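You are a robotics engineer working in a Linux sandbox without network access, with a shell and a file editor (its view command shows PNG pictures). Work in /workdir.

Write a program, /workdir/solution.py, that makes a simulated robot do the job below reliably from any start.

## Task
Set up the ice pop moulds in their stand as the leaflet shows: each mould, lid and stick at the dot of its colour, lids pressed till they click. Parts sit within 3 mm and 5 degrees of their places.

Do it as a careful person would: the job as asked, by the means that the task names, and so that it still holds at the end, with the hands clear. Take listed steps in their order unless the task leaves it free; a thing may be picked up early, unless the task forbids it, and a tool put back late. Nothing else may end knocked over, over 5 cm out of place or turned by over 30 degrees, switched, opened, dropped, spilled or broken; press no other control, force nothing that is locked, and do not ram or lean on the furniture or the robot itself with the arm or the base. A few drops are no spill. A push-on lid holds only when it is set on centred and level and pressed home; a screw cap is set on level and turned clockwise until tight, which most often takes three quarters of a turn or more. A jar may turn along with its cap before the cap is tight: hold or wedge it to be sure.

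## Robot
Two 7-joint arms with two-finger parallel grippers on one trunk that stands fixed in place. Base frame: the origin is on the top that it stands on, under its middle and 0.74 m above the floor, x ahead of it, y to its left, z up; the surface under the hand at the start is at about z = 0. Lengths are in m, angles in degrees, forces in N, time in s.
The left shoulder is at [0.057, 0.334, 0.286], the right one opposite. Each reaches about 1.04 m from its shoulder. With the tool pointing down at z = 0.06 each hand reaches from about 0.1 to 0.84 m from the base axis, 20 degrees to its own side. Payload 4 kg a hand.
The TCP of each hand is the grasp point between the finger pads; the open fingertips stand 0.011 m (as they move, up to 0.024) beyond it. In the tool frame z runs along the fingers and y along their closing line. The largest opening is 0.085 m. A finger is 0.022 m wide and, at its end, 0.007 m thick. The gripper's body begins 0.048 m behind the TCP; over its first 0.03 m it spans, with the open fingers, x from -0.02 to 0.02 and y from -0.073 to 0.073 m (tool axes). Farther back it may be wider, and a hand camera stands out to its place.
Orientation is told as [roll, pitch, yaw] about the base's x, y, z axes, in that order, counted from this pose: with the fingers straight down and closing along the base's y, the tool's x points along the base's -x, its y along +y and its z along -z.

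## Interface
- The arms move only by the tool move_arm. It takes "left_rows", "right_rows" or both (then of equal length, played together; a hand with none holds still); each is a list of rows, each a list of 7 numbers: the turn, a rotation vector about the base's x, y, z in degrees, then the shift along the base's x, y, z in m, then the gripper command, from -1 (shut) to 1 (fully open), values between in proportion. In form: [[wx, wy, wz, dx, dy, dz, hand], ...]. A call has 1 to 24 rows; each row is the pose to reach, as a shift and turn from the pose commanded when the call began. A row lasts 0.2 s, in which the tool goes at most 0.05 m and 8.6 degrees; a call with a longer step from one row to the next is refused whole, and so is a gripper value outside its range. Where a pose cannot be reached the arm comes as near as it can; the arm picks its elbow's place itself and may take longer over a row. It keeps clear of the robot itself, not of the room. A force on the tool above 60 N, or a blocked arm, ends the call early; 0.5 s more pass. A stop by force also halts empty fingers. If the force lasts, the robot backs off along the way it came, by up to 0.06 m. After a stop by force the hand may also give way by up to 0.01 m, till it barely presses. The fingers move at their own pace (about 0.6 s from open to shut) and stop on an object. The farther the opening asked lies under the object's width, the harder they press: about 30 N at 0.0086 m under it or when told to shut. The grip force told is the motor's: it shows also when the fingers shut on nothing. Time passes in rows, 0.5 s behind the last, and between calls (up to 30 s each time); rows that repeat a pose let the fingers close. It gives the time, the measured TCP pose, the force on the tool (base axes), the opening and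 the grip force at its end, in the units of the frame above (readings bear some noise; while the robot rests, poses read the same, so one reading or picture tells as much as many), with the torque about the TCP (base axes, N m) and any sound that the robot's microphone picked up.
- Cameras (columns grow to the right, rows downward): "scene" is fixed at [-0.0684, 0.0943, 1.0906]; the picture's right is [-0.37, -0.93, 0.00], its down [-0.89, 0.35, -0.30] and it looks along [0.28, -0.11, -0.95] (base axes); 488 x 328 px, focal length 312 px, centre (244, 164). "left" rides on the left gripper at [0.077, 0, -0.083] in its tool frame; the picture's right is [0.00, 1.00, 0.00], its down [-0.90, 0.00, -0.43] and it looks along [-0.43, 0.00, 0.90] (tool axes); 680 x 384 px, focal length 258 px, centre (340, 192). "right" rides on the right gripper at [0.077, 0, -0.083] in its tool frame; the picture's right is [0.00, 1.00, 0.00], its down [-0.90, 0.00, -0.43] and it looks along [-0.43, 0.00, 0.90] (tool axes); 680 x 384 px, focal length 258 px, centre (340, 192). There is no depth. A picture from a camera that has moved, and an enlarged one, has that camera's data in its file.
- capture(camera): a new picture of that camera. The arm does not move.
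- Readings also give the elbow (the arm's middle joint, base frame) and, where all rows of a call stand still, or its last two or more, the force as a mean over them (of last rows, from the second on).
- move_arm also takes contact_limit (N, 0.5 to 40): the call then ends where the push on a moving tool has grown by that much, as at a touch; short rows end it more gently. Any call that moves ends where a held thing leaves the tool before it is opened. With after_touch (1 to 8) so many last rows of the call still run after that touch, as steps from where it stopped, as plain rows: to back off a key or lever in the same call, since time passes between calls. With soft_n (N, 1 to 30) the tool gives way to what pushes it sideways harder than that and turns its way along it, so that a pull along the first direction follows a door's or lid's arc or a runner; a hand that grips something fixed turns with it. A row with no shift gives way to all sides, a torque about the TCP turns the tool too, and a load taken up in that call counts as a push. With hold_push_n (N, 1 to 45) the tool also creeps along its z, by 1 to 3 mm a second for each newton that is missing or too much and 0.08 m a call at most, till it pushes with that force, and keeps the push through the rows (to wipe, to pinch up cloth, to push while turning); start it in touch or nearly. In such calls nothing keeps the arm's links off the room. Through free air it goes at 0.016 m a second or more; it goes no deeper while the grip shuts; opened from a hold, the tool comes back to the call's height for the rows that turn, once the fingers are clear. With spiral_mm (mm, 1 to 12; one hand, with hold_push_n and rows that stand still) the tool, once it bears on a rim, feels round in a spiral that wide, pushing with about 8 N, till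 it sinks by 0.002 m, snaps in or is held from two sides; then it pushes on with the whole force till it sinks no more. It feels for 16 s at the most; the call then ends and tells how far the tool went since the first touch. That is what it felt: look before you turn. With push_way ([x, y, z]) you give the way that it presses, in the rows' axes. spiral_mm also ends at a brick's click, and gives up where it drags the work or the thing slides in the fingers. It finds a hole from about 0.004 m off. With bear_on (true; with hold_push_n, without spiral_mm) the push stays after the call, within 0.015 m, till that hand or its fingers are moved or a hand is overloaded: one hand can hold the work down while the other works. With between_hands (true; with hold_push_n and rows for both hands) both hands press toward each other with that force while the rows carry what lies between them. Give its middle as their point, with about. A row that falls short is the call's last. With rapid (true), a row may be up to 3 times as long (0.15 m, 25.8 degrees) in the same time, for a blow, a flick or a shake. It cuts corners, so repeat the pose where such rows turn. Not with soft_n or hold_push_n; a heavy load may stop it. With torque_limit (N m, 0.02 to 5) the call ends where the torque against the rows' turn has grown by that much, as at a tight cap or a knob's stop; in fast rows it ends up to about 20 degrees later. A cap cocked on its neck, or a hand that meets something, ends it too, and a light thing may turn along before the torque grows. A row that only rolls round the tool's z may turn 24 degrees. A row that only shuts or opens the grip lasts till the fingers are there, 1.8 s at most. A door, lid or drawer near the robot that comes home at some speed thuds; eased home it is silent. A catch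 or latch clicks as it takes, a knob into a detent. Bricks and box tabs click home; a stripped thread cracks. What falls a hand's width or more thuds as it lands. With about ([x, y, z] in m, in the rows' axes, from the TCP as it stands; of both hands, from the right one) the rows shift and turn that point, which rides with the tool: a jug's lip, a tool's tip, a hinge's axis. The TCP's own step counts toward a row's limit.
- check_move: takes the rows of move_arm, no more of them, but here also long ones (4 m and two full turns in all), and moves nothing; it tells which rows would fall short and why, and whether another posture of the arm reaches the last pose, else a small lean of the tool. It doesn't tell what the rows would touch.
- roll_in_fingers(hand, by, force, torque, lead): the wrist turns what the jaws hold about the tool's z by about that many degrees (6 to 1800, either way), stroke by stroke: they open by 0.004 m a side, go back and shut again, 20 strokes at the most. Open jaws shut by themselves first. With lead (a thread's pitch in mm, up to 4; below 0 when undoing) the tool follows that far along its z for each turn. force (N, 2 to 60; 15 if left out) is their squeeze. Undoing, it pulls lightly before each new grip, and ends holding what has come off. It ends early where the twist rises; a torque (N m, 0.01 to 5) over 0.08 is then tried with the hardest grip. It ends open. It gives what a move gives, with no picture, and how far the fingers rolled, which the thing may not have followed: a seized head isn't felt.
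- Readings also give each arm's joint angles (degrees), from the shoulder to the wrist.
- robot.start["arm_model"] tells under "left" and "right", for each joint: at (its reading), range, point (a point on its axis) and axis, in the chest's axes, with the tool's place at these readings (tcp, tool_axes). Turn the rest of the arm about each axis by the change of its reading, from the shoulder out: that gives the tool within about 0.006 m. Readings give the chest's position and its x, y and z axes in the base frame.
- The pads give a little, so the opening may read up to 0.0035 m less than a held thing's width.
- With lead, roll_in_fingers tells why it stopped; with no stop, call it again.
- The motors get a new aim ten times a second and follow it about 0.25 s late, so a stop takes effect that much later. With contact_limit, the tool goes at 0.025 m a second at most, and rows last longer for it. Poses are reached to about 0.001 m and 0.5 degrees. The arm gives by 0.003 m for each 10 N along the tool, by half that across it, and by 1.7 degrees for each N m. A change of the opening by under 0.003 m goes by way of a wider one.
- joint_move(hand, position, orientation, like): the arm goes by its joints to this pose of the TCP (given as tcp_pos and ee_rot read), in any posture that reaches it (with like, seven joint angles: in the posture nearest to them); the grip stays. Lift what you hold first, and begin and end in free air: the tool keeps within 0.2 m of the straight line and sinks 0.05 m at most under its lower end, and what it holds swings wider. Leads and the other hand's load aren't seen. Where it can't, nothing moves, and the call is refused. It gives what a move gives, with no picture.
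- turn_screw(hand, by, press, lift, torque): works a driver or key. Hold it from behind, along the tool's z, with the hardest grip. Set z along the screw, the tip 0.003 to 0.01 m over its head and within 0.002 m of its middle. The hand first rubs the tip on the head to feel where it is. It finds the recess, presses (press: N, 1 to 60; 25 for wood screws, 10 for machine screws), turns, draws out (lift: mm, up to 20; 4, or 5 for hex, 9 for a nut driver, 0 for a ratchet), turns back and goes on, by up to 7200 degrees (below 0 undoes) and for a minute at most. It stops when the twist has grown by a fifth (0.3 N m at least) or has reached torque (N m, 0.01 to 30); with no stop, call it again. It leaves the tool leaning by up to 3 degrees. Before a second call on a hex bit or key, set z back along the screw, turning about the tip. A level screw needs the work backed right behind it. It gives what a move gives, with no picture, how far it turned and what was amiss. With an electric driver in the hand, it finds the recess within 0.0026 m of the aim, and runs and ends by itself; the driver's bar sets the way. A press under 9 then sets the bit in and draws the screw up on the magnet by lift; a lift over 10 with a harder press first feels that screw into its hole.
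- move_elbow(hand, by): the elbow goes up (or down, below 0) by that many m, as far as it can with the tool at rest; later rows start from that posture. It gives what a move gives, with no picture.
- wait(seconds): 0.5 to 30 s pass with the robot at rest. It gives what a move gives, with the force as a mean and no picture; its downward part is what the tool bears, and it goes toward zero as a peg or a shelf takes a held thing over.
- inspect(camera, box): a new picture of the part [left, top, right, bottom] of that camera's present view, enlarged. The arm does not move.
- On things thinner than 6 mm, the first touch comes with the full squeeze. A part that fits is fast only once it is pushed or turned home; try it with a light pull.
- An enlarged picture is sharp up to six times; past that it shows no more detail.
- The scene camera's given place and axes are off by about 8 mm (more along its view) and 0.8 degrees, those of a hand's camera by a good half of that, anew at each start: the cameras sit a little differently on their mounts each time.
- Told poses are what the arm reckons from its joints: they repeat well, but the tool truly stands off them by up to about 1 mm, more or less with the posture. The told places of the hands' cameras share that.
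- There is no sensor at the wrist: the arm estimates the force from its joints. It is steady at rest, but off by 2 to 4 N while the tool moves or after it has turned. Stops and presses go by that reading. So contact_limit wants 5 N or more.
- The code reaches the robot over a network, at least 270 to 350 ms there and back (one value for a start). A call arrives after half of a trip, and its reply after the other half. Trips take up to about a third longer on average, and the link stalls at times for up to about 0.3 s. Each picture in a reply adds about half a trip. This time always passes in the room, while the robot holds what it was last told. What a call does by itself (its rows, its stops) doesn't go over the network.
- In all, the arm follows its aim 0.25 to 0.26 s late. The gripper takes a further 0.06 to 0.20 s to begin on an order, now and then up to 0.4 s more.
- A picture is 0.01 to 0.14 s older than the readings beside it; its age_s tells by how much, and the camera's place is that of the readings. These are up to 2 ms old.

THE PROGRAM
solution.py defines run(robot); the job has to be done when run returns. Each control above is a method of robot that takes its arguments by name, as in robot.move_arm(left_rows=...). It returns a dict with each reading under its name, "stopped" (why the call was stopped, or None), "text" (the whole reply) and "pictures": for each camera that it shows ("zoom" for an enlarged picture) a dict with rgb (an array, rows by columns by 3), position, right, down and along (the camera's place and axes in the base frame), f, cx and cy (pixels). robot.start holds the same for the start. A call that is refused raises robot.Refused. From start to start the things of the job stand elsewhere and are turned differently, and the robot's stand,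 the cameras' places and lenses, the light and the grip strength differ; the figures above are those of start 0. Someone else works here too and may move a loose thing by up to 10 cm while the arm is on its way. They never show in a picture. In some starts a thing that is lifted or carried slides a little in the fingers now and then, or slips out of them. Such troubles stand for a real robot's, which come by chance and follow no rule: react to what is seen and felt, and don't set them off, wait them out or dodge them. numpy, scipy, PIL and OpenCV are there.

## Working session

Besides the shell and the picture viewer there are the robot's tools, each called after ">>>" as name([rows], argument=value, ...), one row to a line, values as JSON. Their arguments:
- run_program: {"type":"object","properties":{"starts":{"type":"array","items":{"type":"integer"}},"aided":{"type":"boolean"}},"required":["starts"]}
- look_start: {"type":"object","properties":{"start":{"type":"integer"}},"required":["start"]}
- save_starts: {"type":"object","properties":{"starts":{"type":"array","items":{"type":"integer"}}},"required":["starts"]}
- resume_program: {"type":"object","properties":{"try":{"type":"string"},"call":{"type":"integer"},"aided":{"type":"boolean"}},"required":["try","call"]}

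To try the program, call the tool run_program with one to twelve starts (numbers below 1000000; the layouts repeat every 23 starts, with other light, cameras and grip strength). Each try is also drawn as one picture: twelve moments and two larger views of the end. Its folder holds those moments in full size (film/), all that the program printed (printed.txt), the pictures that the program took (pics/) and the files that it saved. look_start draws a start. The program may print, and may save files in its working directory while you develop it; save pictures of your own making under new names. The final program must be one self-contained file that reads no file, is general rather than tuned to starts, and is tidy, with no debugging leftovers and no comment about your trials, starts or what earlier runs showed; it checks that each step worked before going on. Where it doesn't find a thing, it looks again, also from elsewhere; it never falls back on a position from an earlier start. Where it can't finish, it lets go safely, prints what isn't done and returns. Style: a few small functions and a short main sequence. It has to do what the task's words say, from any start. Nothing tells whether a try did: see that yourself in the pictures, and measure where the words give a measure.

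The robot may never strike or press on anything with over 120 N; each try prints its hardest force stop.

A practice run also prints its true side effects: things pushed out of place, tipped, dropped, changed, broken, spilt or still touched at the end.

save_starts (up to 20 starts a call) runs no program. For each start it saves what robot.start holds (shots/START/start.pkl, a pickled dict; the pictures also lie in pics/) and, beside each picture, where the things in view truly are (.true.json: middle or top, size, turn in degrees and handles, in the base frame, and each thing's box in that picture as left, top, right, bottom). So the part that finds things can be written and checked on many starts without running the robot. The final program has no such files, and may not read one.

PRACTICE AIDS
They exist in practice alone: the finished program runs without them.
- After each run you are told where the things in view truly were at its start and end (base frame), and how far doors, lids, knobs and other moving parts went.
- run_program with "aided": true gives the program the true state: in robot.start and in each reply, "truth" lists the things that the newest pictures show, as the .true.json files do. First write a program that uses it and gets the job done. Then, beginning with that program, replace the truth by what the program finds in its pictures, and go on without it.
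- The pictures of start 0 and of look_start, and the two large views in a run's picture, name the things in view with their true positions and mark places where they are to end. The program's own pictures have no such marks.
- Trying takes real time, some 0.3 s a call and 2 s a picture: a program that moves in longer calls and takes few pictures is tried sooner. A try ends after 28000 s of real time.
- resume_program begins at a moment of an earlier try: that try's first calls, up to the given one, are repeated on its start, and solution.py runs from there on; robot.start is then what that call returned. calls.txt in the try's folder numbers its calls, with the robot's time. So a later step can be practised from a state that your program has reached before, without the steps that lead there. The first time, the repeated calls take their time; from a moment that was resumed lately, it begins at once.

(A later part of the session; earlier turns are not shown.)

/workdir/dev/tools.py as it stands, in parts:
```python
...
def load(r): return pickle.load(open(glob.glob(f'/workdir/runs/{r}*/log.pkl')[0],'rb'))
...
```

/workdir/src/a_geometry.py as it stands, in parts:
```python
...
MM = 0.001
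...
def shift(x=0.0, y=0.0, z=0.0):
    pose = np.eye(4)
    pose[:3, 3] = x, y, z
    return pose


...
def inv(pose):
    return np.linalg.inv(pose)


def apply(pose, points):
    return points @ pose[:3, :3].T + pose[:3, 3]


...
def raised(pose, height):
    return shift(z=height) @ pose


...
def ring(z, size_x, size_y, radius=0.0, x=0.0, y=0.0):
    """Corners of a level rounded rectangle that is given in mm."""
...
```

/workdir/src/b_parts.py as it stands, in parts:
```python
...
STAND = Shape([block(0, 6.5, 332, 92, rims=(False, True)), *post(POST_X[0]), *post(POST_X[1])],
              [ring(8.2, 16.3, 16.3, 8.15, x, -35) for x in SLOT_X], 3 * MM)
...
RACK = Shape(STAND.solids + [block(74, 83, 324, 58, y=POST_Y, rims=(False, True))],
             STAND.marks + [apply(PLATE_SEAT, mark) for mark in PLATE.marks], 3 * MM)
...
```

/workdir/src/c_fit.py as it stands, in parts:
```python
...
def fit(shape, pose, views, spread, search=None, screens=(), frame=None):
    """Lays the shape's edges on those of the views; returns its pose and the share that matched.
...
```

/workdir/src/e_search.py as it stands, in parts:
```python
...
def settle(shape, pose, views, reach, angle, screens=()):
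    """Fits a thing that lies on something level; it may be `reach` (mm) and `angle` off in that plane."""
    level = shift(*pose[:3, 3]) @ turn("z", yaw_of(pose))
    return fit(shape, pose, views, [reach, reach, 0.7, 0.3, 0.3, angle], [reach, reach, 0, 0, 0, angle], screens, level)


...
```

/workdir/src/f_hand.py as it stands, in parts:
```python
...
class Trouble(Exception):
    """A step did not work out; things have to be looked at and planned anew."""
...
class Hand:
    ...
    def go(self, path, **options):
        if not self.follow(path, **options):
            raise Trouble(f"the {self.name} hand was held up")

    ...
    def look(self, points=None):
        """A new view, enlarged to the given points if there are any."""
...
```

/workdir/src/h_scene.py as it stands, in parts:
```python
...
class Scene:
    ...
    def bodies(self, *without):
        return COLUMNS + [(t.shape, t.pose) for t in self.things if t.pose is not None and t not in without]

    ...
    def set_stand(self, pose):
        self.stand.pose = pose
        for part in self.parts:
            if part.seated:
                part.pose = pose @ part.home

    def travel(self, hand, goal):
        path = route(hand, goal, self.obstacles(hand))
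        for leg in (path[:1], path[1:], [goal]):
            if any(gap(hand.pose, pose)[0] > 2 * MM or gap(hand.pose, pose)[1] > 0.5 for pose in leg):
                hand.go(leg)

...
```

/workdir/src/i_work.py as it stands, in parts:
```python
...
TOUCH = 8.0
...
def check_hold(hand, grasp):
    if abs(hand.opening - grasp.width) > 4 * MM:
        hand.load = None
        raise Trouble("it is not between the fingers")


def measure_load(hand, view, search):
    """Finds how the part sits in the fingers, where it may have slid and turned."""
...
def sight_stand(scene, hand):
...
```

```bash
cd /workdir && cat src/g_plan.py src/h_scene.py
```

```text
# ---------------------------------------------------------------- choosing grasps and ways

HOVER = 0.05
LEANS = (0, 12, -12, 24, -24, 35, -35, 45, -45)
LINK_RADIUS = 0.056


class Kind:
    """How a kind of part is gripped and fitted (mm, N).

    `widths` maps the turn of the closing line to the width across it, the preferred one first; the pads
    cover the part from `floor` to `top`; it goes `depth` into its support and is pressed home with `push`.
    """

    def __init__(self, shape, widths, floor, top, depth, push):
        self.shape, self.depth, self.push = shape, depth * MM, push
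        self.grasps = []
        for (rank, spin), flip, lean in itertools.product(enumerate(widths), (0, 180), LEANS):
            width, tool = widths[spin] * MM, turn("z", spin + flip) @ DOWN @ turn("y", lean)
            pad = apply(tool, np.array([[x, 0, tip_reach(width) - z] for x in np.linspace(-0.011, 0.011, 23)
                                        for z in np.linspace(0, 0.02, 21)]))
            rise = floor * MM - pad[:, 2].min()
            x, y, _ = pad[pad[:, 2] + rise < top * MM].mean(0)
            self.grasps.append(Grasp(shift(-x, -y, rise) @ tool, width, 0.4 * rank + abs(lean) / 20))
        self.grasps.sort(key=lambda grasp: grasp.cost)


Grasp = collections.namedtuple("Grasp", "tool width cost")
Plan = collections.namedtuple("Plan", "hand grasp opening twist cost")


def clearances(points, bodies, cap):
    """The distance of the points to each body, up to `cap`."""
    low, high = points.min(0), points.max(0)
    for shape, pose in bodies:
        middle = apply(pose, shape.middle)
        if np.linalg.norm(middle - np.clip(middle, low, high)) < shape.radius + cap:
            local = (points - pose[:3, 3]) @ pose[:3, :3]
            local = local[(np.abs(local - shape.middle) < shape.half + cap).all(1)]
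            if len(local):
                yield min(cap, shape.distance(local).min())


def crowding(points, bodies, least, ample):
    """A cost that rises as the points come nearer than `ample` to the bodies or the table, without end at `least`."""
    gaps = np.array([min(ample, points[:, 2].min()), *clearances(points, bodies, ample)])
    return np.inf if gaps.min() < least else (((ample - gaps) / (ample - least)) ** 2).sum()


def link_points(side, joints):
    """Points along the middle of the arm, from the upper arm to the back of the hand."""
    tool, (top, elbow, wrist) = forward(side, joints)
    corners = np.array([0.6 * top + 0.4 * elbow, elbow, wrist, apply(tool, np.array([0, 0, -0.2]))])
    return np.vstack([corners, along(corners[:-1], corners[1:], 0.03)[0]])


def arm_bodies(hand):
    """An arm as it stands, for the other one to keep away from."""
    balls = [(BALL, shift(*point)) for point in link_points(hand.side, hand.joints)[::2]]
    return balls + [(HAND_BACK, hand.pose), hand.body()]


def strain(joints):
    """A cost for joints that are near their ends, and for a wrist or an elbow that is nearly straight."""
    room = np.r_[(JOINT_LIMITS - np.abs(joints)) / [30, 20, 30, 8, 30, 10, 45], (joints[[3, 5]] - [20, 10]) / 20]
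    return np.inf if room.min() < 0 else 1.5 * (np.maximum(0, 1 - room) ** 2).sum() + 0.3 * (joints[6] / 90) ** 2


def posture(side, tool, bodies):
    """The cost and the joint angles of the easiest posture for a tool pose."""
    best = np.inf, None
    for swivel in (0, 25, -25, 50, -50):
        joints, cost = backward(side, tool, swivel), abs(swivel) / 30
        if joints is not None and cost < best[0]:
            cost += strain(joints) + crowding(link_points(side, joints), bodies, LINK_RADIUS + 0.005, LINK_RADIUS + 0.04)
            best = min(best, (cost, joints), key=lambda entry: entry[0])
    return best


def reach_cost(side, tool, rise, bodies, outline):
    """The cost of the arm's coming down to a tool pose from `rise` above it."""
    cost = 0.0
    for pose in (tool, raised(tool, rise)):
        if cost < np.inf:
            cost += posture(side, pose, bodies)[0] / 2
        if cost < np.inf:
            cost += crowding(apply(pose, HAND_BACK.skin), bodies, 6 * MM, 30 * MM) / 2
    outmost = np.vstack([apply(tool, HAND_BACK.points), apply(tool, ring(-HAND / MM, 110, 110, 55))])
    return cost + (max(0, overhang(outline, outmost).max() + 0.02) / 0.05) ** 2


def finger_cost(tool, opening, bodies):
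    points = apply(tool, fingers(round(opening / MM)).skin)
    return crowding(np.vstack([points, points + 0.03 * UP]), bodies, 0.6 * MM, 10 * MM)


def plans(hand, part, seat, bodies, outline):
    """Yields ever cheaper ways for a hand to take a part and bring it to `seat`, either way round."""
    best = np.inf
    for grasp in part.kind.grasps:
        if grasp.cost >= best:
            break
        tool = part.pose @ grasp.tool
        cost = grasp.cost + reach_cost(hand.side, tool, HOVER + 0.02, bodies, outline)
        if cost >= best:
            continue
        extra, opening = min((finger_cost(tool, grasp.width + slack, bodies) + worry, grasp.width + slack)
                             for slack, worry in ((0.014, 0.0), (0.007, 0.3)))
        for twist in (np.eye(4), turn("z", 180)):
            goal = seat @ twist @ grasp.tool
            total = cost + extra + reach_cost(hand.side, goal, part.kind.depth + 0.035, bodies, outline)
            if total < best:
                total += finger_cost(goal, grasp.width + RELEASE, bodies)
            if total < best:
                best = total
                yield Plan(hand, grasp, opening, twist, total)


RELEASE = 0.006


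def route(hand, goal, bodies):
    """A way to a tool pose, as low as is clear: straight up, across along the joints' arcs, straight down."""
    points = np.vstack([hand.body()[0].skin, HAND_BACK.skin]
                       + ([apply(hand.held, hand.load.shape.skin)] if hand.load else []))

    def above(pose, height):
        for rise in np.linspace(max(0.0, height - apply(pose, points)[:, 2].min()), 0, 5):
            joints = posture(hand.side, raised(pose, rise), bodies)[1]
            if joints is not None:
                return raised(pose, rise), joints
        return pose, hand.joints if pose is hand.pose else None

    def clearance(pose, joints):
        links = min(clearances(link_points(hand.side, joints), bodies, LINK_RADIUS + 0.02), default=1.0)
        return min([0.02, links - LINK_RADIUS, *clearances(apply(pose, points), bodies, 0.02)])

    best, best_gap = None, 0.004
    for height in (0.05, 0.08, 0.115, 0.145, 0.175, 0.23, 0.31):
        (first, start), (last, end) = above(hand.pose, height), above(goal, height)
        if end is not None:
            steps = np.linspace(start, end, 3 + int(np.abs(end - start).max() / 4))
            path = [forward(hand.side, joints)[0] for joints in steps]
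            least = min(clearance(pose, joints) for pose, joints in zip(path, steps))
            if least > best_gap + 0.002:
                best, best_gap = [first, *path[1:-1], last], least
            if best_gap > 0.017:
                break
    if best is None:
        raise Trouble(f"no clear way for the {hand.name} hand")
    return best


# ---------------------------------------------------------------- what stands where

KINDS = {"plate": Kind(PLATE, {0: 58}, 1.7, 9, 12, 12),
         "mould": Kind(MOULD, {0: 50, 90: 29}, 74, 84, 72, 12),
         "lid": Kind(LID, {90: 14, 0: 24}, 11.2, 22, 6, 35),
         "stick": Kind(STICK, {90: 6.4, 0: 14}, 89, 110, 74, 15)}
SEAT_HEIGHTS = {"plate": 0.074, "mould": 0.011, "lid": 0.089, "stick": 0.037}
PARKED = np.array([-15.0, -22, 0, 84, 0, 100, 0])
STATIONS = [[(0.36, 0.33, 90), (0.36, 0.2, 180), (0.36, 0.05, -90), (0.38, -0.1, 90)],
            [(0.28, 0.12, 130), (0.55, 0.05, -110), (0.58, 0.3, 180), (0.32, 0.42, -110)]]


class Part(Thing):
    """A thing to be fitted onto its `support`; `home` is its place in the stand's frame."""

    def __init__(self, name, paint, support):
        self.kind = KINDS[name.split()[-1]]
        super().__init__(name, self.kind.shape, [paint])
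        self.support, self.seated = support, False
        self.home = shift(0, POST_Y * MM, SEAT_HEIGHTS[name.split()[-1]])


class Scene:
    """The two hands, the things on the table and where each was last seen."""

    def __init__(self, robot):
        self.hands = [Hand(robot, name) for name in SIDE]
        self.leaflet = Thing("leaflet", LEAFLET, [LIGHT, GREY])
        self.stand = Thing("stand", STAND, [DARK, GREY])
        self.block = Thing("block", BLOCK, [WOOD])
        self.plate = Part("plate", LIGHT, self.stand)
        self.parts, supports = [self.plate], [self.plate] * 6
        for kind in ("mould", "lid", "stick"):
            supports = [Part(f"{colour} {kind}", paint, supports[paint]) for paint, colour in enumerate(COLOURS)]
            self.parts += supports
        self.things = [self.leaflet, self.plate, self.stand, self.block] + self.parts[1:]
        self.outline = None

    def bodies(self, *without):
        return COLUMNS + [(t.shape, t.pose) for t in self.things if t.pose is not None and t not in without]

    def obstacles(self, hand, *without):
        return self.bodies(*without) + arm_bodies(self.other(hand))

    def other(self, hand):
        return self.hands[hand is self.hands[0]]

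    def set_stand(self, pose):
        self.stand.pose = pose
        for part in self.parts:
            if part.seated:
                part.pose = pose @ part.home

    def travel(self, hand, goal):
        path = route(hand, goal, self.obstacles(hand))
        for leg in (path[:1], path[1:], [goal]):
            if any(gap(hand.pose, pose)[0] > 2 * MM or gap(hand.pose, pose)[1] > 0.5 for pose in leg):
                hand.go(leg)

    def park(self, hand):
        pose = forward(hand.side, PARKED)[0]
        if gap(hand.pose, pose)[0] > 0.03:
            self.travel(hand, pose)

    def take_turn(self, hand):
        self.park(self.other(hand))

    def tour(self, hand, stations):
        """Wide views from high above the table."""
        self.take_turn(hand)
        views = []
        for x, y, yaw in stations:
            self.travel(hand, upright_tool(x, y * hand.side, 0.38, yaw * hand.side))
            views.append(hand.look())
        return views

    def locate(self, thing, views, outline):
        screens = self.bodies(thing)
        if thing.shape is STICK and self.block.pose is not None:
            thing.pose = best_match(thing, [self.block.pose @ bed for bed in STICK_BEDS], views, screens)
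        else:
            guesses = likely_poses(thing, views, [np.eye(4)], screens, outline)
            if thing is self.stand:
                guesses += [guess @ turn("z", 180) for guess in guesses]
            thing.pose = best_match(thing, guesses, views, screens)

    def missing(self):
        return [thing for thing in self.things if thing.pose is None and all(thing is not h.load for h in self.hands)]

    def first_survey(self):
        """Tours the table with both hands, learns how their cameras sit and finds the things."""
        for hand in self.hands:
            hand.rise(0.4 - hand.pose[2, 3])
            hand.set_opening(0.05)
        for hand in sorted(self.hands, key=lambda h: -h.side * h.pose[1, 3]):
            hand.swing(PARKED)
        tours, close_ups = [], []
        for hand in self.hands:
            views = self.tour(hand, STATIONS[0])
            close_up = hand.look(apply(hand.pose, pads(hand.opening + 0.02).points))
            hand.correction, share = fit_pads(close_up, hand.opening)
            hand.balance = colour_balance(views)
            for view in views:
                view.camera = view.told @ hand.correction
                view.classify(hand.balance)
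            close_up.screens = []
            tours.append(views)
            close_ups.append((pads(hand.opening), close_up.tool, close_up))
        views = tours[0] + tours[1]
        self.outline = table_outline(views)
        for thing in (self.leaflet, self.plate, self.stand):
            self.locate(thing, views, self.outline)
        gauges = [(t.shape, t.pose) for t in (self.plate, self.stand) if t.pose is not None]
        for hand, own, close_up in zip(self.hands, tours, close_ups):
            hand.correction = calibrate(hand.correction, [close_up], gauges, own)
            for view in own:
                view.camera = view.told @ hand.correction
        for thing in self.missing():
            self.locate(thing, views, self.outline)
        slots = read_dots(self.stand.pose, views, self.bodies(self.stand))
        for part in self.parts[1:]:
            part.home[0, 3] = SLOT_X[slots[part.paints[0]]] * MM

    def find_missing(self, first):
        views = []
        for stations, hand in itertools.product(STATIONS, (first, self.other(first))):
            if self.missing():
                views += self.tour(hand, stations)
                for thing in self.missing():
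                    self.locate(thing, views, self.outline)
```

```bash
cd /workdir && cat src/i_work.py dev/logw.py dev/build.sh dev/ov.py dev/tools.py dev/dry.py
```

```text
# ---------------------------------------------------------------- taking and fitting a part

TOUCH = 8.0


def choose(scene, part):
    seat = scene.stand.pose @ part.home
    options = [plan for hand in scene.hands for plan in plans(hand, part, seat, scene.bodies(part), scene.outline)]
    if not options:
        raise Trouble("no grasp can reach it")
    return min(options, key=lambda plan: plan.cost + 0.3 * (plan.hand.pose[2, 3] > 0.5))


def sight(scene, hand, part, reach, angle):
    """Measures a part that lies under the hand."""
    view, screens = hand.look(apply(part.pose, part.shape.points)), scene.bodies(part)
    pose, share = settle(part.shape, part.pose, [view], reach, angle, screens)
    if share < 0.45 or part.paint_seen(pose, [view], screens)[0] < 0.3:
        part.pose = None
        raise Trouble("it is not where it was")
    part.pose = pose


def fetch(scene, part, plan):
    hand, grasp = plan.hand, plan.grasp
    scene.take_turn(hand)
    hand.set_opening(plan.opening)
    scene.travel(hand, raised(part.pose @ grasp.tool, HOVER))
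    sight(scene, hand, part, 8, min(12, 0.4 / part.shape.half[0]))
    hand.go([raised(part.pose @ grasp.tool, 0.03), part.pose @ grasp.tool], contact_limit=TOUCH)
    sight(scene, hand, part, 3, min(5, 0.15 / part.shape.half[0]))
    if gap(hand.pose, part.pose @ grasp.tool)[0] > 1.2 * MM:
        hand.go([part.pose @ grasp.tool], contact_limit=TOUCH)
    hand.held = inv(hand.pose) @ part.pose
    hand.held[1, 3], hand.load, part.pose = 0.0, part, None
    hand.set_opening(0.0)
    check_hold(hand, grasp)
    hand.go([raised(hand.pose, 0.045)], speed=0.5)
    check_hold(hand, grasp)


def check_hold(hand, grasp):
    if abs(hand.opening - grasp.width) > 4 * MM:
        hand.load = None
        raise Trouble("it is not between the fingers")


def measure_load(hand, view, search):
    """Finds how the part sits in the fingers, where it may have slid and turned."""
    frame = view.tool @ shift(0, 0, tip_reach(hand.opening) - 6 * MM)
    pose, share = fit(hand.load.shape, view.tool @ hand.held, [view], [3, 0.5, 3, 0.6, 4, 0.6], search, (), frame)
    if share < 0.45:
        raise Trouble("it doesn't show clearly in the fingers")
    hand.held = inv(view.tool) @ pose
    view.screens.append((hand.load.shape, pose))


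def sight_stand(scene, hand):
    view = hand.look()
    if hand.load:
        view.screens.append((hand.load.shape, hand.pose @ hand.held))
    shape = RACK if scene.plate.seated else STAND
    pose, share = settle(shape, scene.stand.pose, [view], 8, 3, scene.bodies(scene.stand, scene.plate))
    if share < 0.4:
        raise Trouble("the stand is not where it was")
    scene.set_stand(pose)


def line_up(scene, part, plan):
    """Brings the held part to just above its support, by pictures of both; returns the pose it is to reach."""
    hand, support = plan.hand, part.support
    seat = inv(support.home) @ part.home if support is not scene.stand else part.home

    def over(height):
        return raised(base @ seat @ plan.twist, part.kind.depth + height) @ inv(hand.held)

    base = support.pose
    scene.travel(hand, over(0.035))
    check_hold(hand, plan.grasp)
    sight_stand(scene, hand)
    base, views = support.pose, []
    for attempt in range(5):
        mouth = apply(raised(base @ seat, part.kind.depth), ring(0, 50, 70))
        views.append(hand.look(np.vstack([apply(hand.pose @ hand.held, part.shape.points), mouth])))
        measure_load(hand, views[-1], [4, 0, 4, 0, 6, 0] if attempt else [8, 0, 8, 0, 14, 0])
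        search = None if attempt else [3, 3, 0, 0, 0, 3 if support in scene.parts[1:] else 0.7]
        base, share = fit(support.shape, base, views, [2, 2, 0.7, 0.3, 0.3, 2], search, scene.bodies(support))
        if share < 0.4:
            raise Trouble("its place doesn't show clearly")
        miss = apply(over(0.005) @ hand.held, part.shape.points) - apply(hand.pose @ hand.held, part.shape.points)
        if attempt and np.abs(miss[:, :2]).max() < 0.6 * MM:
            break
        hand.go([over(0.012), over(0.005)], contact_limit=TOUCH)
        check_hold(hand, plan.grasp)
    return base @ seat @ plan.twist


def insert(scene, part, plan):
    hand = plan.hand
    seat = line_up(scene, part, plan)
    home = seat @ inv(hand.held)
    hand.follow([raised(home, -0.001)], contact_limit=TOUCH)
    hand.follow([raised(home, -0.0003 * part.kind.push - 0.002)], contact_limit=part.kind.push)
    hand.follow([home])
    hand.set_opening(plan.grasp.width + RELEASE)
    hand.load, part.pose, part.seated = None, seat, True
    hand.go([raised(home, 0.045)], speed=0.6)
    view = hand.look(apply(seat, part.shape.points))
    return fit(part.shape, seat, [view], [1, 1, 2, 1, 1, 2], [3, 3, 5, 0, 0, 0], scene.bodies(part))


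def install(scene, part):
    hand = scene.hands[0]
    for _ in range(4):
        try:
            scene.find_missing(hand)
            if part.pose is None:
                return
            plan = choose(scene, part)
            hand = plan.hand
            fetch(scene, part, plan)
            insert(scene, part, plan)
            return
        except Trouble as trouble:
            print(f"{part.name}: {trouble}")
            if hand.load:
                raise
            hand.rise(0.05)


def run(robot):
    scene = Scene(robot)
    scene.first_survey()
    for part in scene.parts:
        if part.support is scene.stand or part.support.seated:
            install(scene, part)
    for hand in scene.hands:
        scene.park(hand)


# ==== development logging
import pickle, time, traceback
LOG = []; NOTES = []; CLOCK = [0.0]
def show(T): return f"{(T[:3,3]*1000).round(1).tolist()} r{Rotation.from_matrix(T[:3,:3]).as_euler('xyz',degrees=True).round(1).tolist()}"
def dbg(*a): NOTES.append(f"[{len(LOG)} t{CLOCK[0]:.0f}] " + ' '.join(str(x) for x in a))
def strip(r):
    if not isinstance(r, dict): return r
    r = dict(r)
    if r.get('pictures'): r['pictures'] = {k: {**p, 'rgb': int(np.asarray(p['rgb']).sum())} for k, p in r['pictures'].items()}
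    return r
class Spy:
    def __init__(s, robot): s.robot = robot; s.start = robot.start; s.Refused = robot.Refused
    def __getattr__(s, name):
        def call(**kw):
            try: r = getattr(s.robot, name)(**kw)
            except s.Refused as e:
                LOG.append((name, kw, ('refused', str(e)))); dbg('REFUSED', name, e); raise
            LOG.append((name, kw, strip(r))); CLOCK[0] = r.get('t', CLOCK[0])
            if name in ('move_arm', 'joint_move', 'wait'):
                odd = [l for l in r['text'].split('\n') if not l.startswith(('t:', 'left_', 'right_', 'chest')) and l.strip()]
                h = kw.get('hand') or ('left' if 'left_rows' in kw else 'right')
                if r['stopped'] or odd or kw.get('contact_limit', 0) > 8: dbg('   ', h, kw.get('contact_limit'), r['stopped'], odd, r[h + '_tcp_pos'], 'F', r[h + '_force'], 'w', r[h + '_opening'])
            return r
        return call
def trace(name, fmt, owner=None):
    f = getattr(owner, name) if owner else globals()[name]
    def g(*a, **k):
        r = f(*a, **k)
        try:
            m = fmt(r, *a, **k)
            if m: dbg(name, m)
        except Exception as e: dbg(name, 'fmt', repr(e))
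        return r
    setattr(owner, name, g) if owner else globals().__setitem__(name, g)
NAMES = {id(v): k for k, v in list(globals().items()) if isinstance(v, Shape)}
FITS = []
def _fit(r, shape, pose, views, spread, search=None, screens=(), frame=None):
    if len(views) < 6 and id(shape) in NAMES:
        FITS.append((len(LOG), NAMES[id(shape)], r[0], r[1], views[-1].camera))
        return f"{NAMES[id(shape)]} v{len(views)} {r[1]:.2f} d{show(inv(pose) @ r[0])}"
trace('fit', _fit)
trace('fit_pads', lambda r, *a: f"{show(r[0])} {r[1]:.2f}")
trace('calibrate', lambda r, *a: show(r))
trace('locate', lambda r, s, t, *a, **k: f"{t.name} {None if t.pose is None else show(t.pose)}", Scene)
trace('choose', lambda r, s, p, *a: f"==== {p.name} {r.hand.name} w{r.grasp.width*1000:.0f} o{r.opening*1000:.0f} lean{tilt_of(r.grasp.tool@DOWN):.0f} cost{r.cost:.1f} at {show(p.pose)}")
trace('measure_load', lambda r, h, *a: f"{show(h.held)} q{h.joints.round().tolist()}")
_print = print
def print(*a): dbg('PRINT', *a); _print(*a)
_run = run
def run(robot):
    t0 = time.time(); c0 = time.process_time()
    try: _run(Spy(robot))
    except Exception: dbg(traceback.format_exc()); _print(traceback.format_exc()[-600:])
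    finally:
        if 'REPLAY' not in globals():
            pickle.dump(dict(start=strip(robot.start), log=LOG, fits=FITS), open('log.pkl', 'wb')); open('notes.txt', 'w').write('\n'.join(NOTES) + '\n')
        _print(f"t {CLOCK[0]:.0f} real {time.time()-t0:.0f} cpu {time.process_time()-c0:.0f} calls {len(LOG)}")
#!/bin/bash
cd /workdir; cat src/[a-y]_*.py "$@" > solution.py; python3 -m py_compile solution.py && date
from tools import *
class Run:
    def __init__(s,name):
        s.dir=sorted(glob.glob(f'/workdir/runs/*{name}'))[-1]; s.d=pickle.load(open(s.dir+'/log.pkl','rb')); s.log=s.d['log']
        fs=[f for f in sorted(glob.glob(s.dir+'/pics/*.png'),key=lambda f:int(f.split('/')[-1].split('_')[0])) if '/000_' not in f]
        idx=[i for i,l in enumerate(s.log) if l[0] in('capture','inspect') and isinstance(l[2],dict)]
        s.files=dict(zip(idx,fs)); s.complete=len(idx)==len(fs)
    def pic(s,i):
        p=dict(list(s.log[i][2]['pictures'].values())[0]); rgb=np.ascontiguousarray(cv2.imread(s.files[i])[...,::-1]); assert int(rgb.sum())==p['rgb'],'picture mismatch'; p['rgb']=rgb; return p
    def start(s):
        st=dict(s.d['start']); st['pictures']={k:{**p,'rgb':np.ascontiguousarray(cv2.imread(f'{s.dir}/pics/000_{k}.png')[...,::-1])} for k,p in st['pictures'].items()}; return st
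    def overlay(s,n,gamma=.75):
        i=max(k for k in s.files if k<n); v=View(s.pic(i)); im=np.ascontiguousarray((255*(v.rgb/255.)**gamma).astype(np.uint8))
        for m,name,pose,share,cam in s.d['fits']:
            if m==i+1 and np.abs(cam-v.told).max()<.03: v.camera=cam; draw(v,[(globals()[name],pose)],im=im)
        return im
if __name__=='__main__':
    r=Run(sys.argv[1]); ns=eval(sys.argv[2]); cols=int(sys.argv[3]) if len(sys.argv)>3 else 3
    if isinstance(ns,range): ns=[i+1 for i in r.files if i+1 in ns]
    sheet([r.overlay(n) for n in ns],cols,'/workdir/dev/a.png',float(sys.argv[4]) if len(sys.argv)>4 else 1.0,ns)
import sys,pickle,glob
sys.path.insert(0,'/workdir/dev')
from view import sheet
from scipy.optimize import least_squares
for f in sorted(glob.glob('/workdir/src/[a-y]_*.py')): exec(compile(open(f).read(),f,'exec'))
np.set_printoptions(precision=4,suppress=True,linewidth=170)
def load(r): return pickle.load(open(glob.glob(f'/workdir/runs/{r}*/log.pkl')[0],'rb'))
def draw(v,items,screens=(),im=None):
    im=np.ascontiguousarray(v.rgb.copy()) if im is None else im
    for shape,pose in items:
        e=Edges(v,shape,pose,2*MM,screens)
        if not len(e.points): continue
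        m,t=e.match(pose,.35*MM)
        for p,tt in zip(e.pixels,t): cv2.circle(im,tuple(int(x) for x in np.rint(p*16)),12,(0,255,0) if tt>.3 else (255,0,255),-1,cv2.LINE_AA,4)
    return im
def flat(x,y,yaw,z=0): return shift(x,y,z)@turn('z',yaw)
def show(T): return f"{(T[:3,3]*1000).round(2)} rot {Rotation.from_matrix(T[:3,:3]).as_euler('xyz',degrees=True).round(2)}"
# kinematic dry run: no pictures, perfect arm
import tools, sys, time
from tools import *
from plan_test import fake
G=tools.__dict__
class Robot:
    class Refused(Exception): pass
def follow(self,path,speed=1.0,**o):
    P=spaced([self.pose,*path],speed); T[0]+=.2*len(P)/(1 if 'contact_limit' not in o else 4)+.9; self.pose=path[-1]
    q=posture(self.side,self.pose,[])[1]
    if q is not None: self.joints=q
    self.opening=max((self.grip+1)*.0425,W[0] if self.load else 0); return True
T=[0];W=[0]
Hand.follow=follow
def swing(self,q): self.pose=forward(self.side,q)[0]; self.joints=q
Hand.swing=swing
for s in (eval(sys.argv[1]) if len(sys.argv)>1 else range(23)):
    sc=fake(s); T[0]=0; t=time.time(); out=[]
    sc.leaflet.pose=sc.plate.pose@turn('z',0 if (sc.plate.pose[:2,1]@(sc.plate.pose[:2,3]-sc.stand.pose[:2,3]))>0 else 180)@shift(0,.09)
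    for h in sc.hands: h.swing(PARKED); h.set_opening(.05)
    Hand.look=lambda *a:None
    for st in STATIONS:
        for h in sc.hands: sc.tour(h,st)
    T[0]=0
    for p in sc.parts:
        if p.pose is not None:
          try:
            r=choose(sc,p); h=r.hand; W[0]=r.grasp.width
            sc.take_turn(h); h.set_opening(r.opening); sc.travel(h,raised(p.pose@r.grasp.tool,HOVER)); h.go([p.pose@r.grasp.tool]); h.held=inv(r.grasp.tool); h.load=p; p.pose=None; h.set_opening(0); h.rise(.045)
            g=sc.stand.pose@p.home@r.twist@r.grasp.tool; sc.travel(h,raised(g,p.kind.depth+.035)); h.go([g]); h.load=None; h.set_opening(r.grasp.width+RELEASE); h.rise(.045)
          except Trouble as e: out.append(f'{p.name} {e}'); h.load=None
        p.seated=True; p.pose=sc.stand.pose@p.home
    print(s,round(T[0]),round(time.time()-t,1),out)
```

```bash
cd /workdir && python3 - <<'E'
import re
p='src/i_work.py'; s=open(p).read()
a=s.index('def sight_stand'); b=s.index('def insert')
s=s[:a]+'''def sight_stand(scene, hand, vantages):
    """Measures the stand from the given tool poses."""
    views = []
    for vantage in vantages:
        scene.travel(hand, vantage)
        views.append(hand.look())
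        views[-1].screens.append((hand.load.shape, hand.pose @ hand.held))
    shape = RACK if scene.plate.seated else STAND
    pose, share = settle(shape, scene.stand.pose, views, 8, 3, scene.bodies(scene.stand, scene.plate))
    if share < 0.4:
        raise Trouble("the stand is not where it was")
    scene.set_stand(pose)


def line_up(scene, part, plan):
    """Brings the held part to just above its support, by pictures of both; returns the pose it is to reach."""
    hand, support = plan.hand, part.support
    seat = inv(support.home) @ part.home if support is not scene.stand else part.home

    def over(height, aside=0.0):
        return raised(base @ seat @ shift(0, aside) @ plan.twist, part.kind.depth + height) @ inv(hand.held)

    base = support.pose
    sight_stand(scene, hand, [over(0.035, y) for y in ((-0.075, 0.075) if part is scene.plate else (0,))])
    base, views = support.pose, []
    scene.travel(hand, over(0.035))
    check_hold(hand, plan.grasp)
    for attempt in range(5):
        mouth = apply(raised(base @ seat, part.kind.depth), ring(0, 50, 70))
        views.append(hand.look(np.vstack([apply(hand.pose @ hand.held, part.shape.points), mouth])))
        measure_load(hand, views[-1], [4, 0, 4, 0, 6, 0] if attempt else [8, 0, 8, 0, 14, 0])
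        if part is not scene.plate:
            search = None if attempt else [3, 3, 0, 0, 0, 3 if support in scene.parts[1:] else 0.7]
            base, share = fit(support.shape, base, views, [2, 2, 0.7, 0.3, 0.3, 2], search, scene.bodies(support))
            if share < 0.4:
                raise Trouble("its place doesn't show clearly")
        miss = apply(over(0.005) @ hand.held, part.shape.points) - apply(hand.pose @ hand.held, part.shape.points)
        if attempt and np.abs(miss[:, :2]).max() < 0.6 * MM:
            break
        hand.go([over(0.012), over(0.005)], contact_limit=TOUCH)
        check_hold(hand, plan.grasp)
    return base @ seat @ plan.twist


'''+s[b:]
open(p,'w').write(s)
E
dev/build.sh dev/logw.py
```

```text
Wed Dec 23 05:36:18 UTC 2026
```

>>> run_program(starts=[0,17], aided=true)

```text
start 0: the program ran to its end; ended at 820 s after 486 calls; force stops 2, the hardest at 86 N; side effects: none; picture: runs/012_start0/film.png
truly, at the start (base frame, m): mould stand middle [0.278, -0.103, 0.043], turned -93.0 degrees; slotted plate middle [0.396, -0.109, 0.005], turned -86.0 degrees; red mould middle [0.348, 0.111, 0.042], turned -174.0 degrees; red stick middle [0.463, -0.512, 0.06], turned -86.0 degrees; orange mould middle [0.267, 0.164, 0.042], turned 15.0 degrees; orange stick middle [0.458, -0.438, 0.06], turned -86.0 degrees; yellow mould middle [0.348, 0.281, 0.042], turned -107.0 degrees; yellow stick middle [0.466, -0.546, 0.06], turned -86.0 degrees; green mould middle [0.101, 0.127, 0.042], turned 60.0 degrees; green stick middle [0.452, -0.365, 0.06], turned -86.0 degrees; blue mould middle [0.433, 0.174, 0.042], turned -145.0 degrees; blue stick middle [0.46, -0.475, 0.06], turned -86.0 degrees; purple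 mould middle [0.195, 0.234, 0.042], turned 128.0 degrees; purple stick middle [0.455, -0.402, 0.06], turned -86.0 degrees; red lid middle [0.235, -0.488, 0.011], turned 80.0 degrees; orange lid middle [0.378, -0.505, 0.011], turned -59.0 degrees
truly, at the end (base frame, m): mould stand middle [0.278, -0.103, 0.043], turned -93.0 degrees; slotted plate middle [0.281, -0.103, 0.079], turned -93.0 degrees; red mould middle [0.288, 0.013, 0.053], turned 87.0 degrees; red stick middle [0.288, 0.012, 0.092], turned -94.0 degrees; orange mould middle [0.285, -0.035, 0.053], turned -93.0 degrees; orange stick middle [0.286, -0.035, 0.092], turned -93.0 degrees; yellow mould middle [0.282, -0.081, 0.053], turned 87.0 degrees; yellow stick middle [0.382, -0.169, 0.004], turned -35.0 degrees; green mould middle [0.279, -0.127, 0.053], turned 87.0 degrees; green stick middle [0.34, -0.115, 0.005], turned -35.0 degrees; blue mould middle [0.278, -0.173, 0.053], turned -93.0 degrees; blue stick middle [0.278, -0.173, 0.092], turned -91.0 degrees; purple mould middle [0.276, -0.219, 0.053], turned 87.0 degrees; purple stick middle [0.277, -0.219, 0.092], turned -91.0 degrees; red lid middle [0.288, 0.013, 0.1], turned 87.0 degrees; orange lid middle [0.285, -0.035, 0.1], turned 87.0 degrees
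blue lid: it is not where it was
t 820 real 1052 cpu 40 calls 486

start 17: the program ran to its end; ended at 404 s after 238 calls; force stops 0; side effects: pops lid yellow is still touched; picture: runs/012_start17/film.png
truly, at the start (base frame, m): mould stand middle [0.271, -0.135, 0.043], turned -89.0 degrees; slotted plate middle [0.435, -0.156, 0.005], turned -94.0 degrees; red mould middle [0.357, 0.137, 0.042], turned 162.0 degrees; red stick middle [0.454, -0.505, 0.06], turned -110.0 degrees; orange mould middle [0.138, -0.022, 0.042], turned 152.0 degrees; orange stick middle [0.479, -0.435, 0.06], turned -110.0 degrees; yellow mould middle [0.401, 0.217, 0.042], turned 147.0 degrees; yellow stick middle [0.442, -0.537, 0.06], turned -110.0 degrees; green mould middle [0.149, 0.099, 0.042], turned -157.0 degrees; green stick middle [0.504, -0.365, 0.06], turned -110.0 degrees; blue mould middle [0.281, 0.142, 0.042], turned 65.0 degrees; blue stick middle [0.467, -0.47, 0.06], turned -110.0 degrees; purple mould middle [0.203, 0.196, 0.042], turned -114.0 degrees; purple stick middle [0.492, -0.4, 0.06], turned -110.0 degrees; red lid middle [0.269, -0.411, 0.011], turned 34.0 degrees; orange lid middle [0.297, -0.502, 0.011], turned 121.0 degrees
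truly, at the end (base frame, m): mould stand middle [0.271, -0.135, 0.043], turned -89.0 degrees; slotted plate middle [0.274, -0.135, 0.079], turned -89.0 degrees; red mould middle [0.272, -0.019, 0.053], turned 91.0 degrees; red stick middle [0.454, -0.505, 0.06], turned -110.0 degrees; orange mould middle [0.273, -0.066, 0.053], turned 91.0 degrees; orange stick middle [0.479, -0.435, 0.06], turned -110.0 degrees; yellow mould middle [0.273, -0.112, 0.053], turned 91.0 degrees; yellow stick middle [0.442, -0.537, 0.06], turned -110.0 degrees; green mould middle [0.275, -0.157, 0.053], turned -88.0 degrees; green stick middle [0.504, -0.365, 0.06], turned -110.0 degrees; blue mould middle [0.276, -0.203, 0.053], turned 91.0 degrees; blue stick middle [0.467, -0.47, 0.06], turned -110.0 degrees; purple mould middle [0.277, -0.249, 0.053], turned -89.0 degrees; purple stick middle [0.492, -0.4, 0.06], turned -110.0 degrees; red lid middle [0.272, -0.019, 0.1], turned 91.0 degrees; orange lid middle [0.278, -0.066, 0.104], turned 91.0 degrees
yellow lid: no clear way for the left hand
n.py", line 1108, in line_up
    sight_stand(scene, hand, [over(0.035, y) for y in ((-0.075, 0.075) if part is scene.plate else (0,))])
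    ~~~~~~~~~~~^^^^^^^^^^^^^^^^^^^^^^^^^^^^^^^^^^^^^^^^^^^^^^^^^^^^^^^^^^^^^^^^^^^^^^^^^^^^^^^^^^^^^^^^^^^
  File "solution.py", line 1089, in sight_stand
    scene.travel(hand, vantage)
    ~~~~~~~~~~~~^^^^^^^^^^^^^^^
  File "solution.py", line 950, in travel
    path = route(hand, goal, self.obstacles(hand))
  File "solution.py", line 892, in route
    raise Trouble(f"no clear way for the {hand.name} hand")
<run_path>.Trouble: no clear way for the left hand

t 404 real 532 cpu 27 calls 238
```

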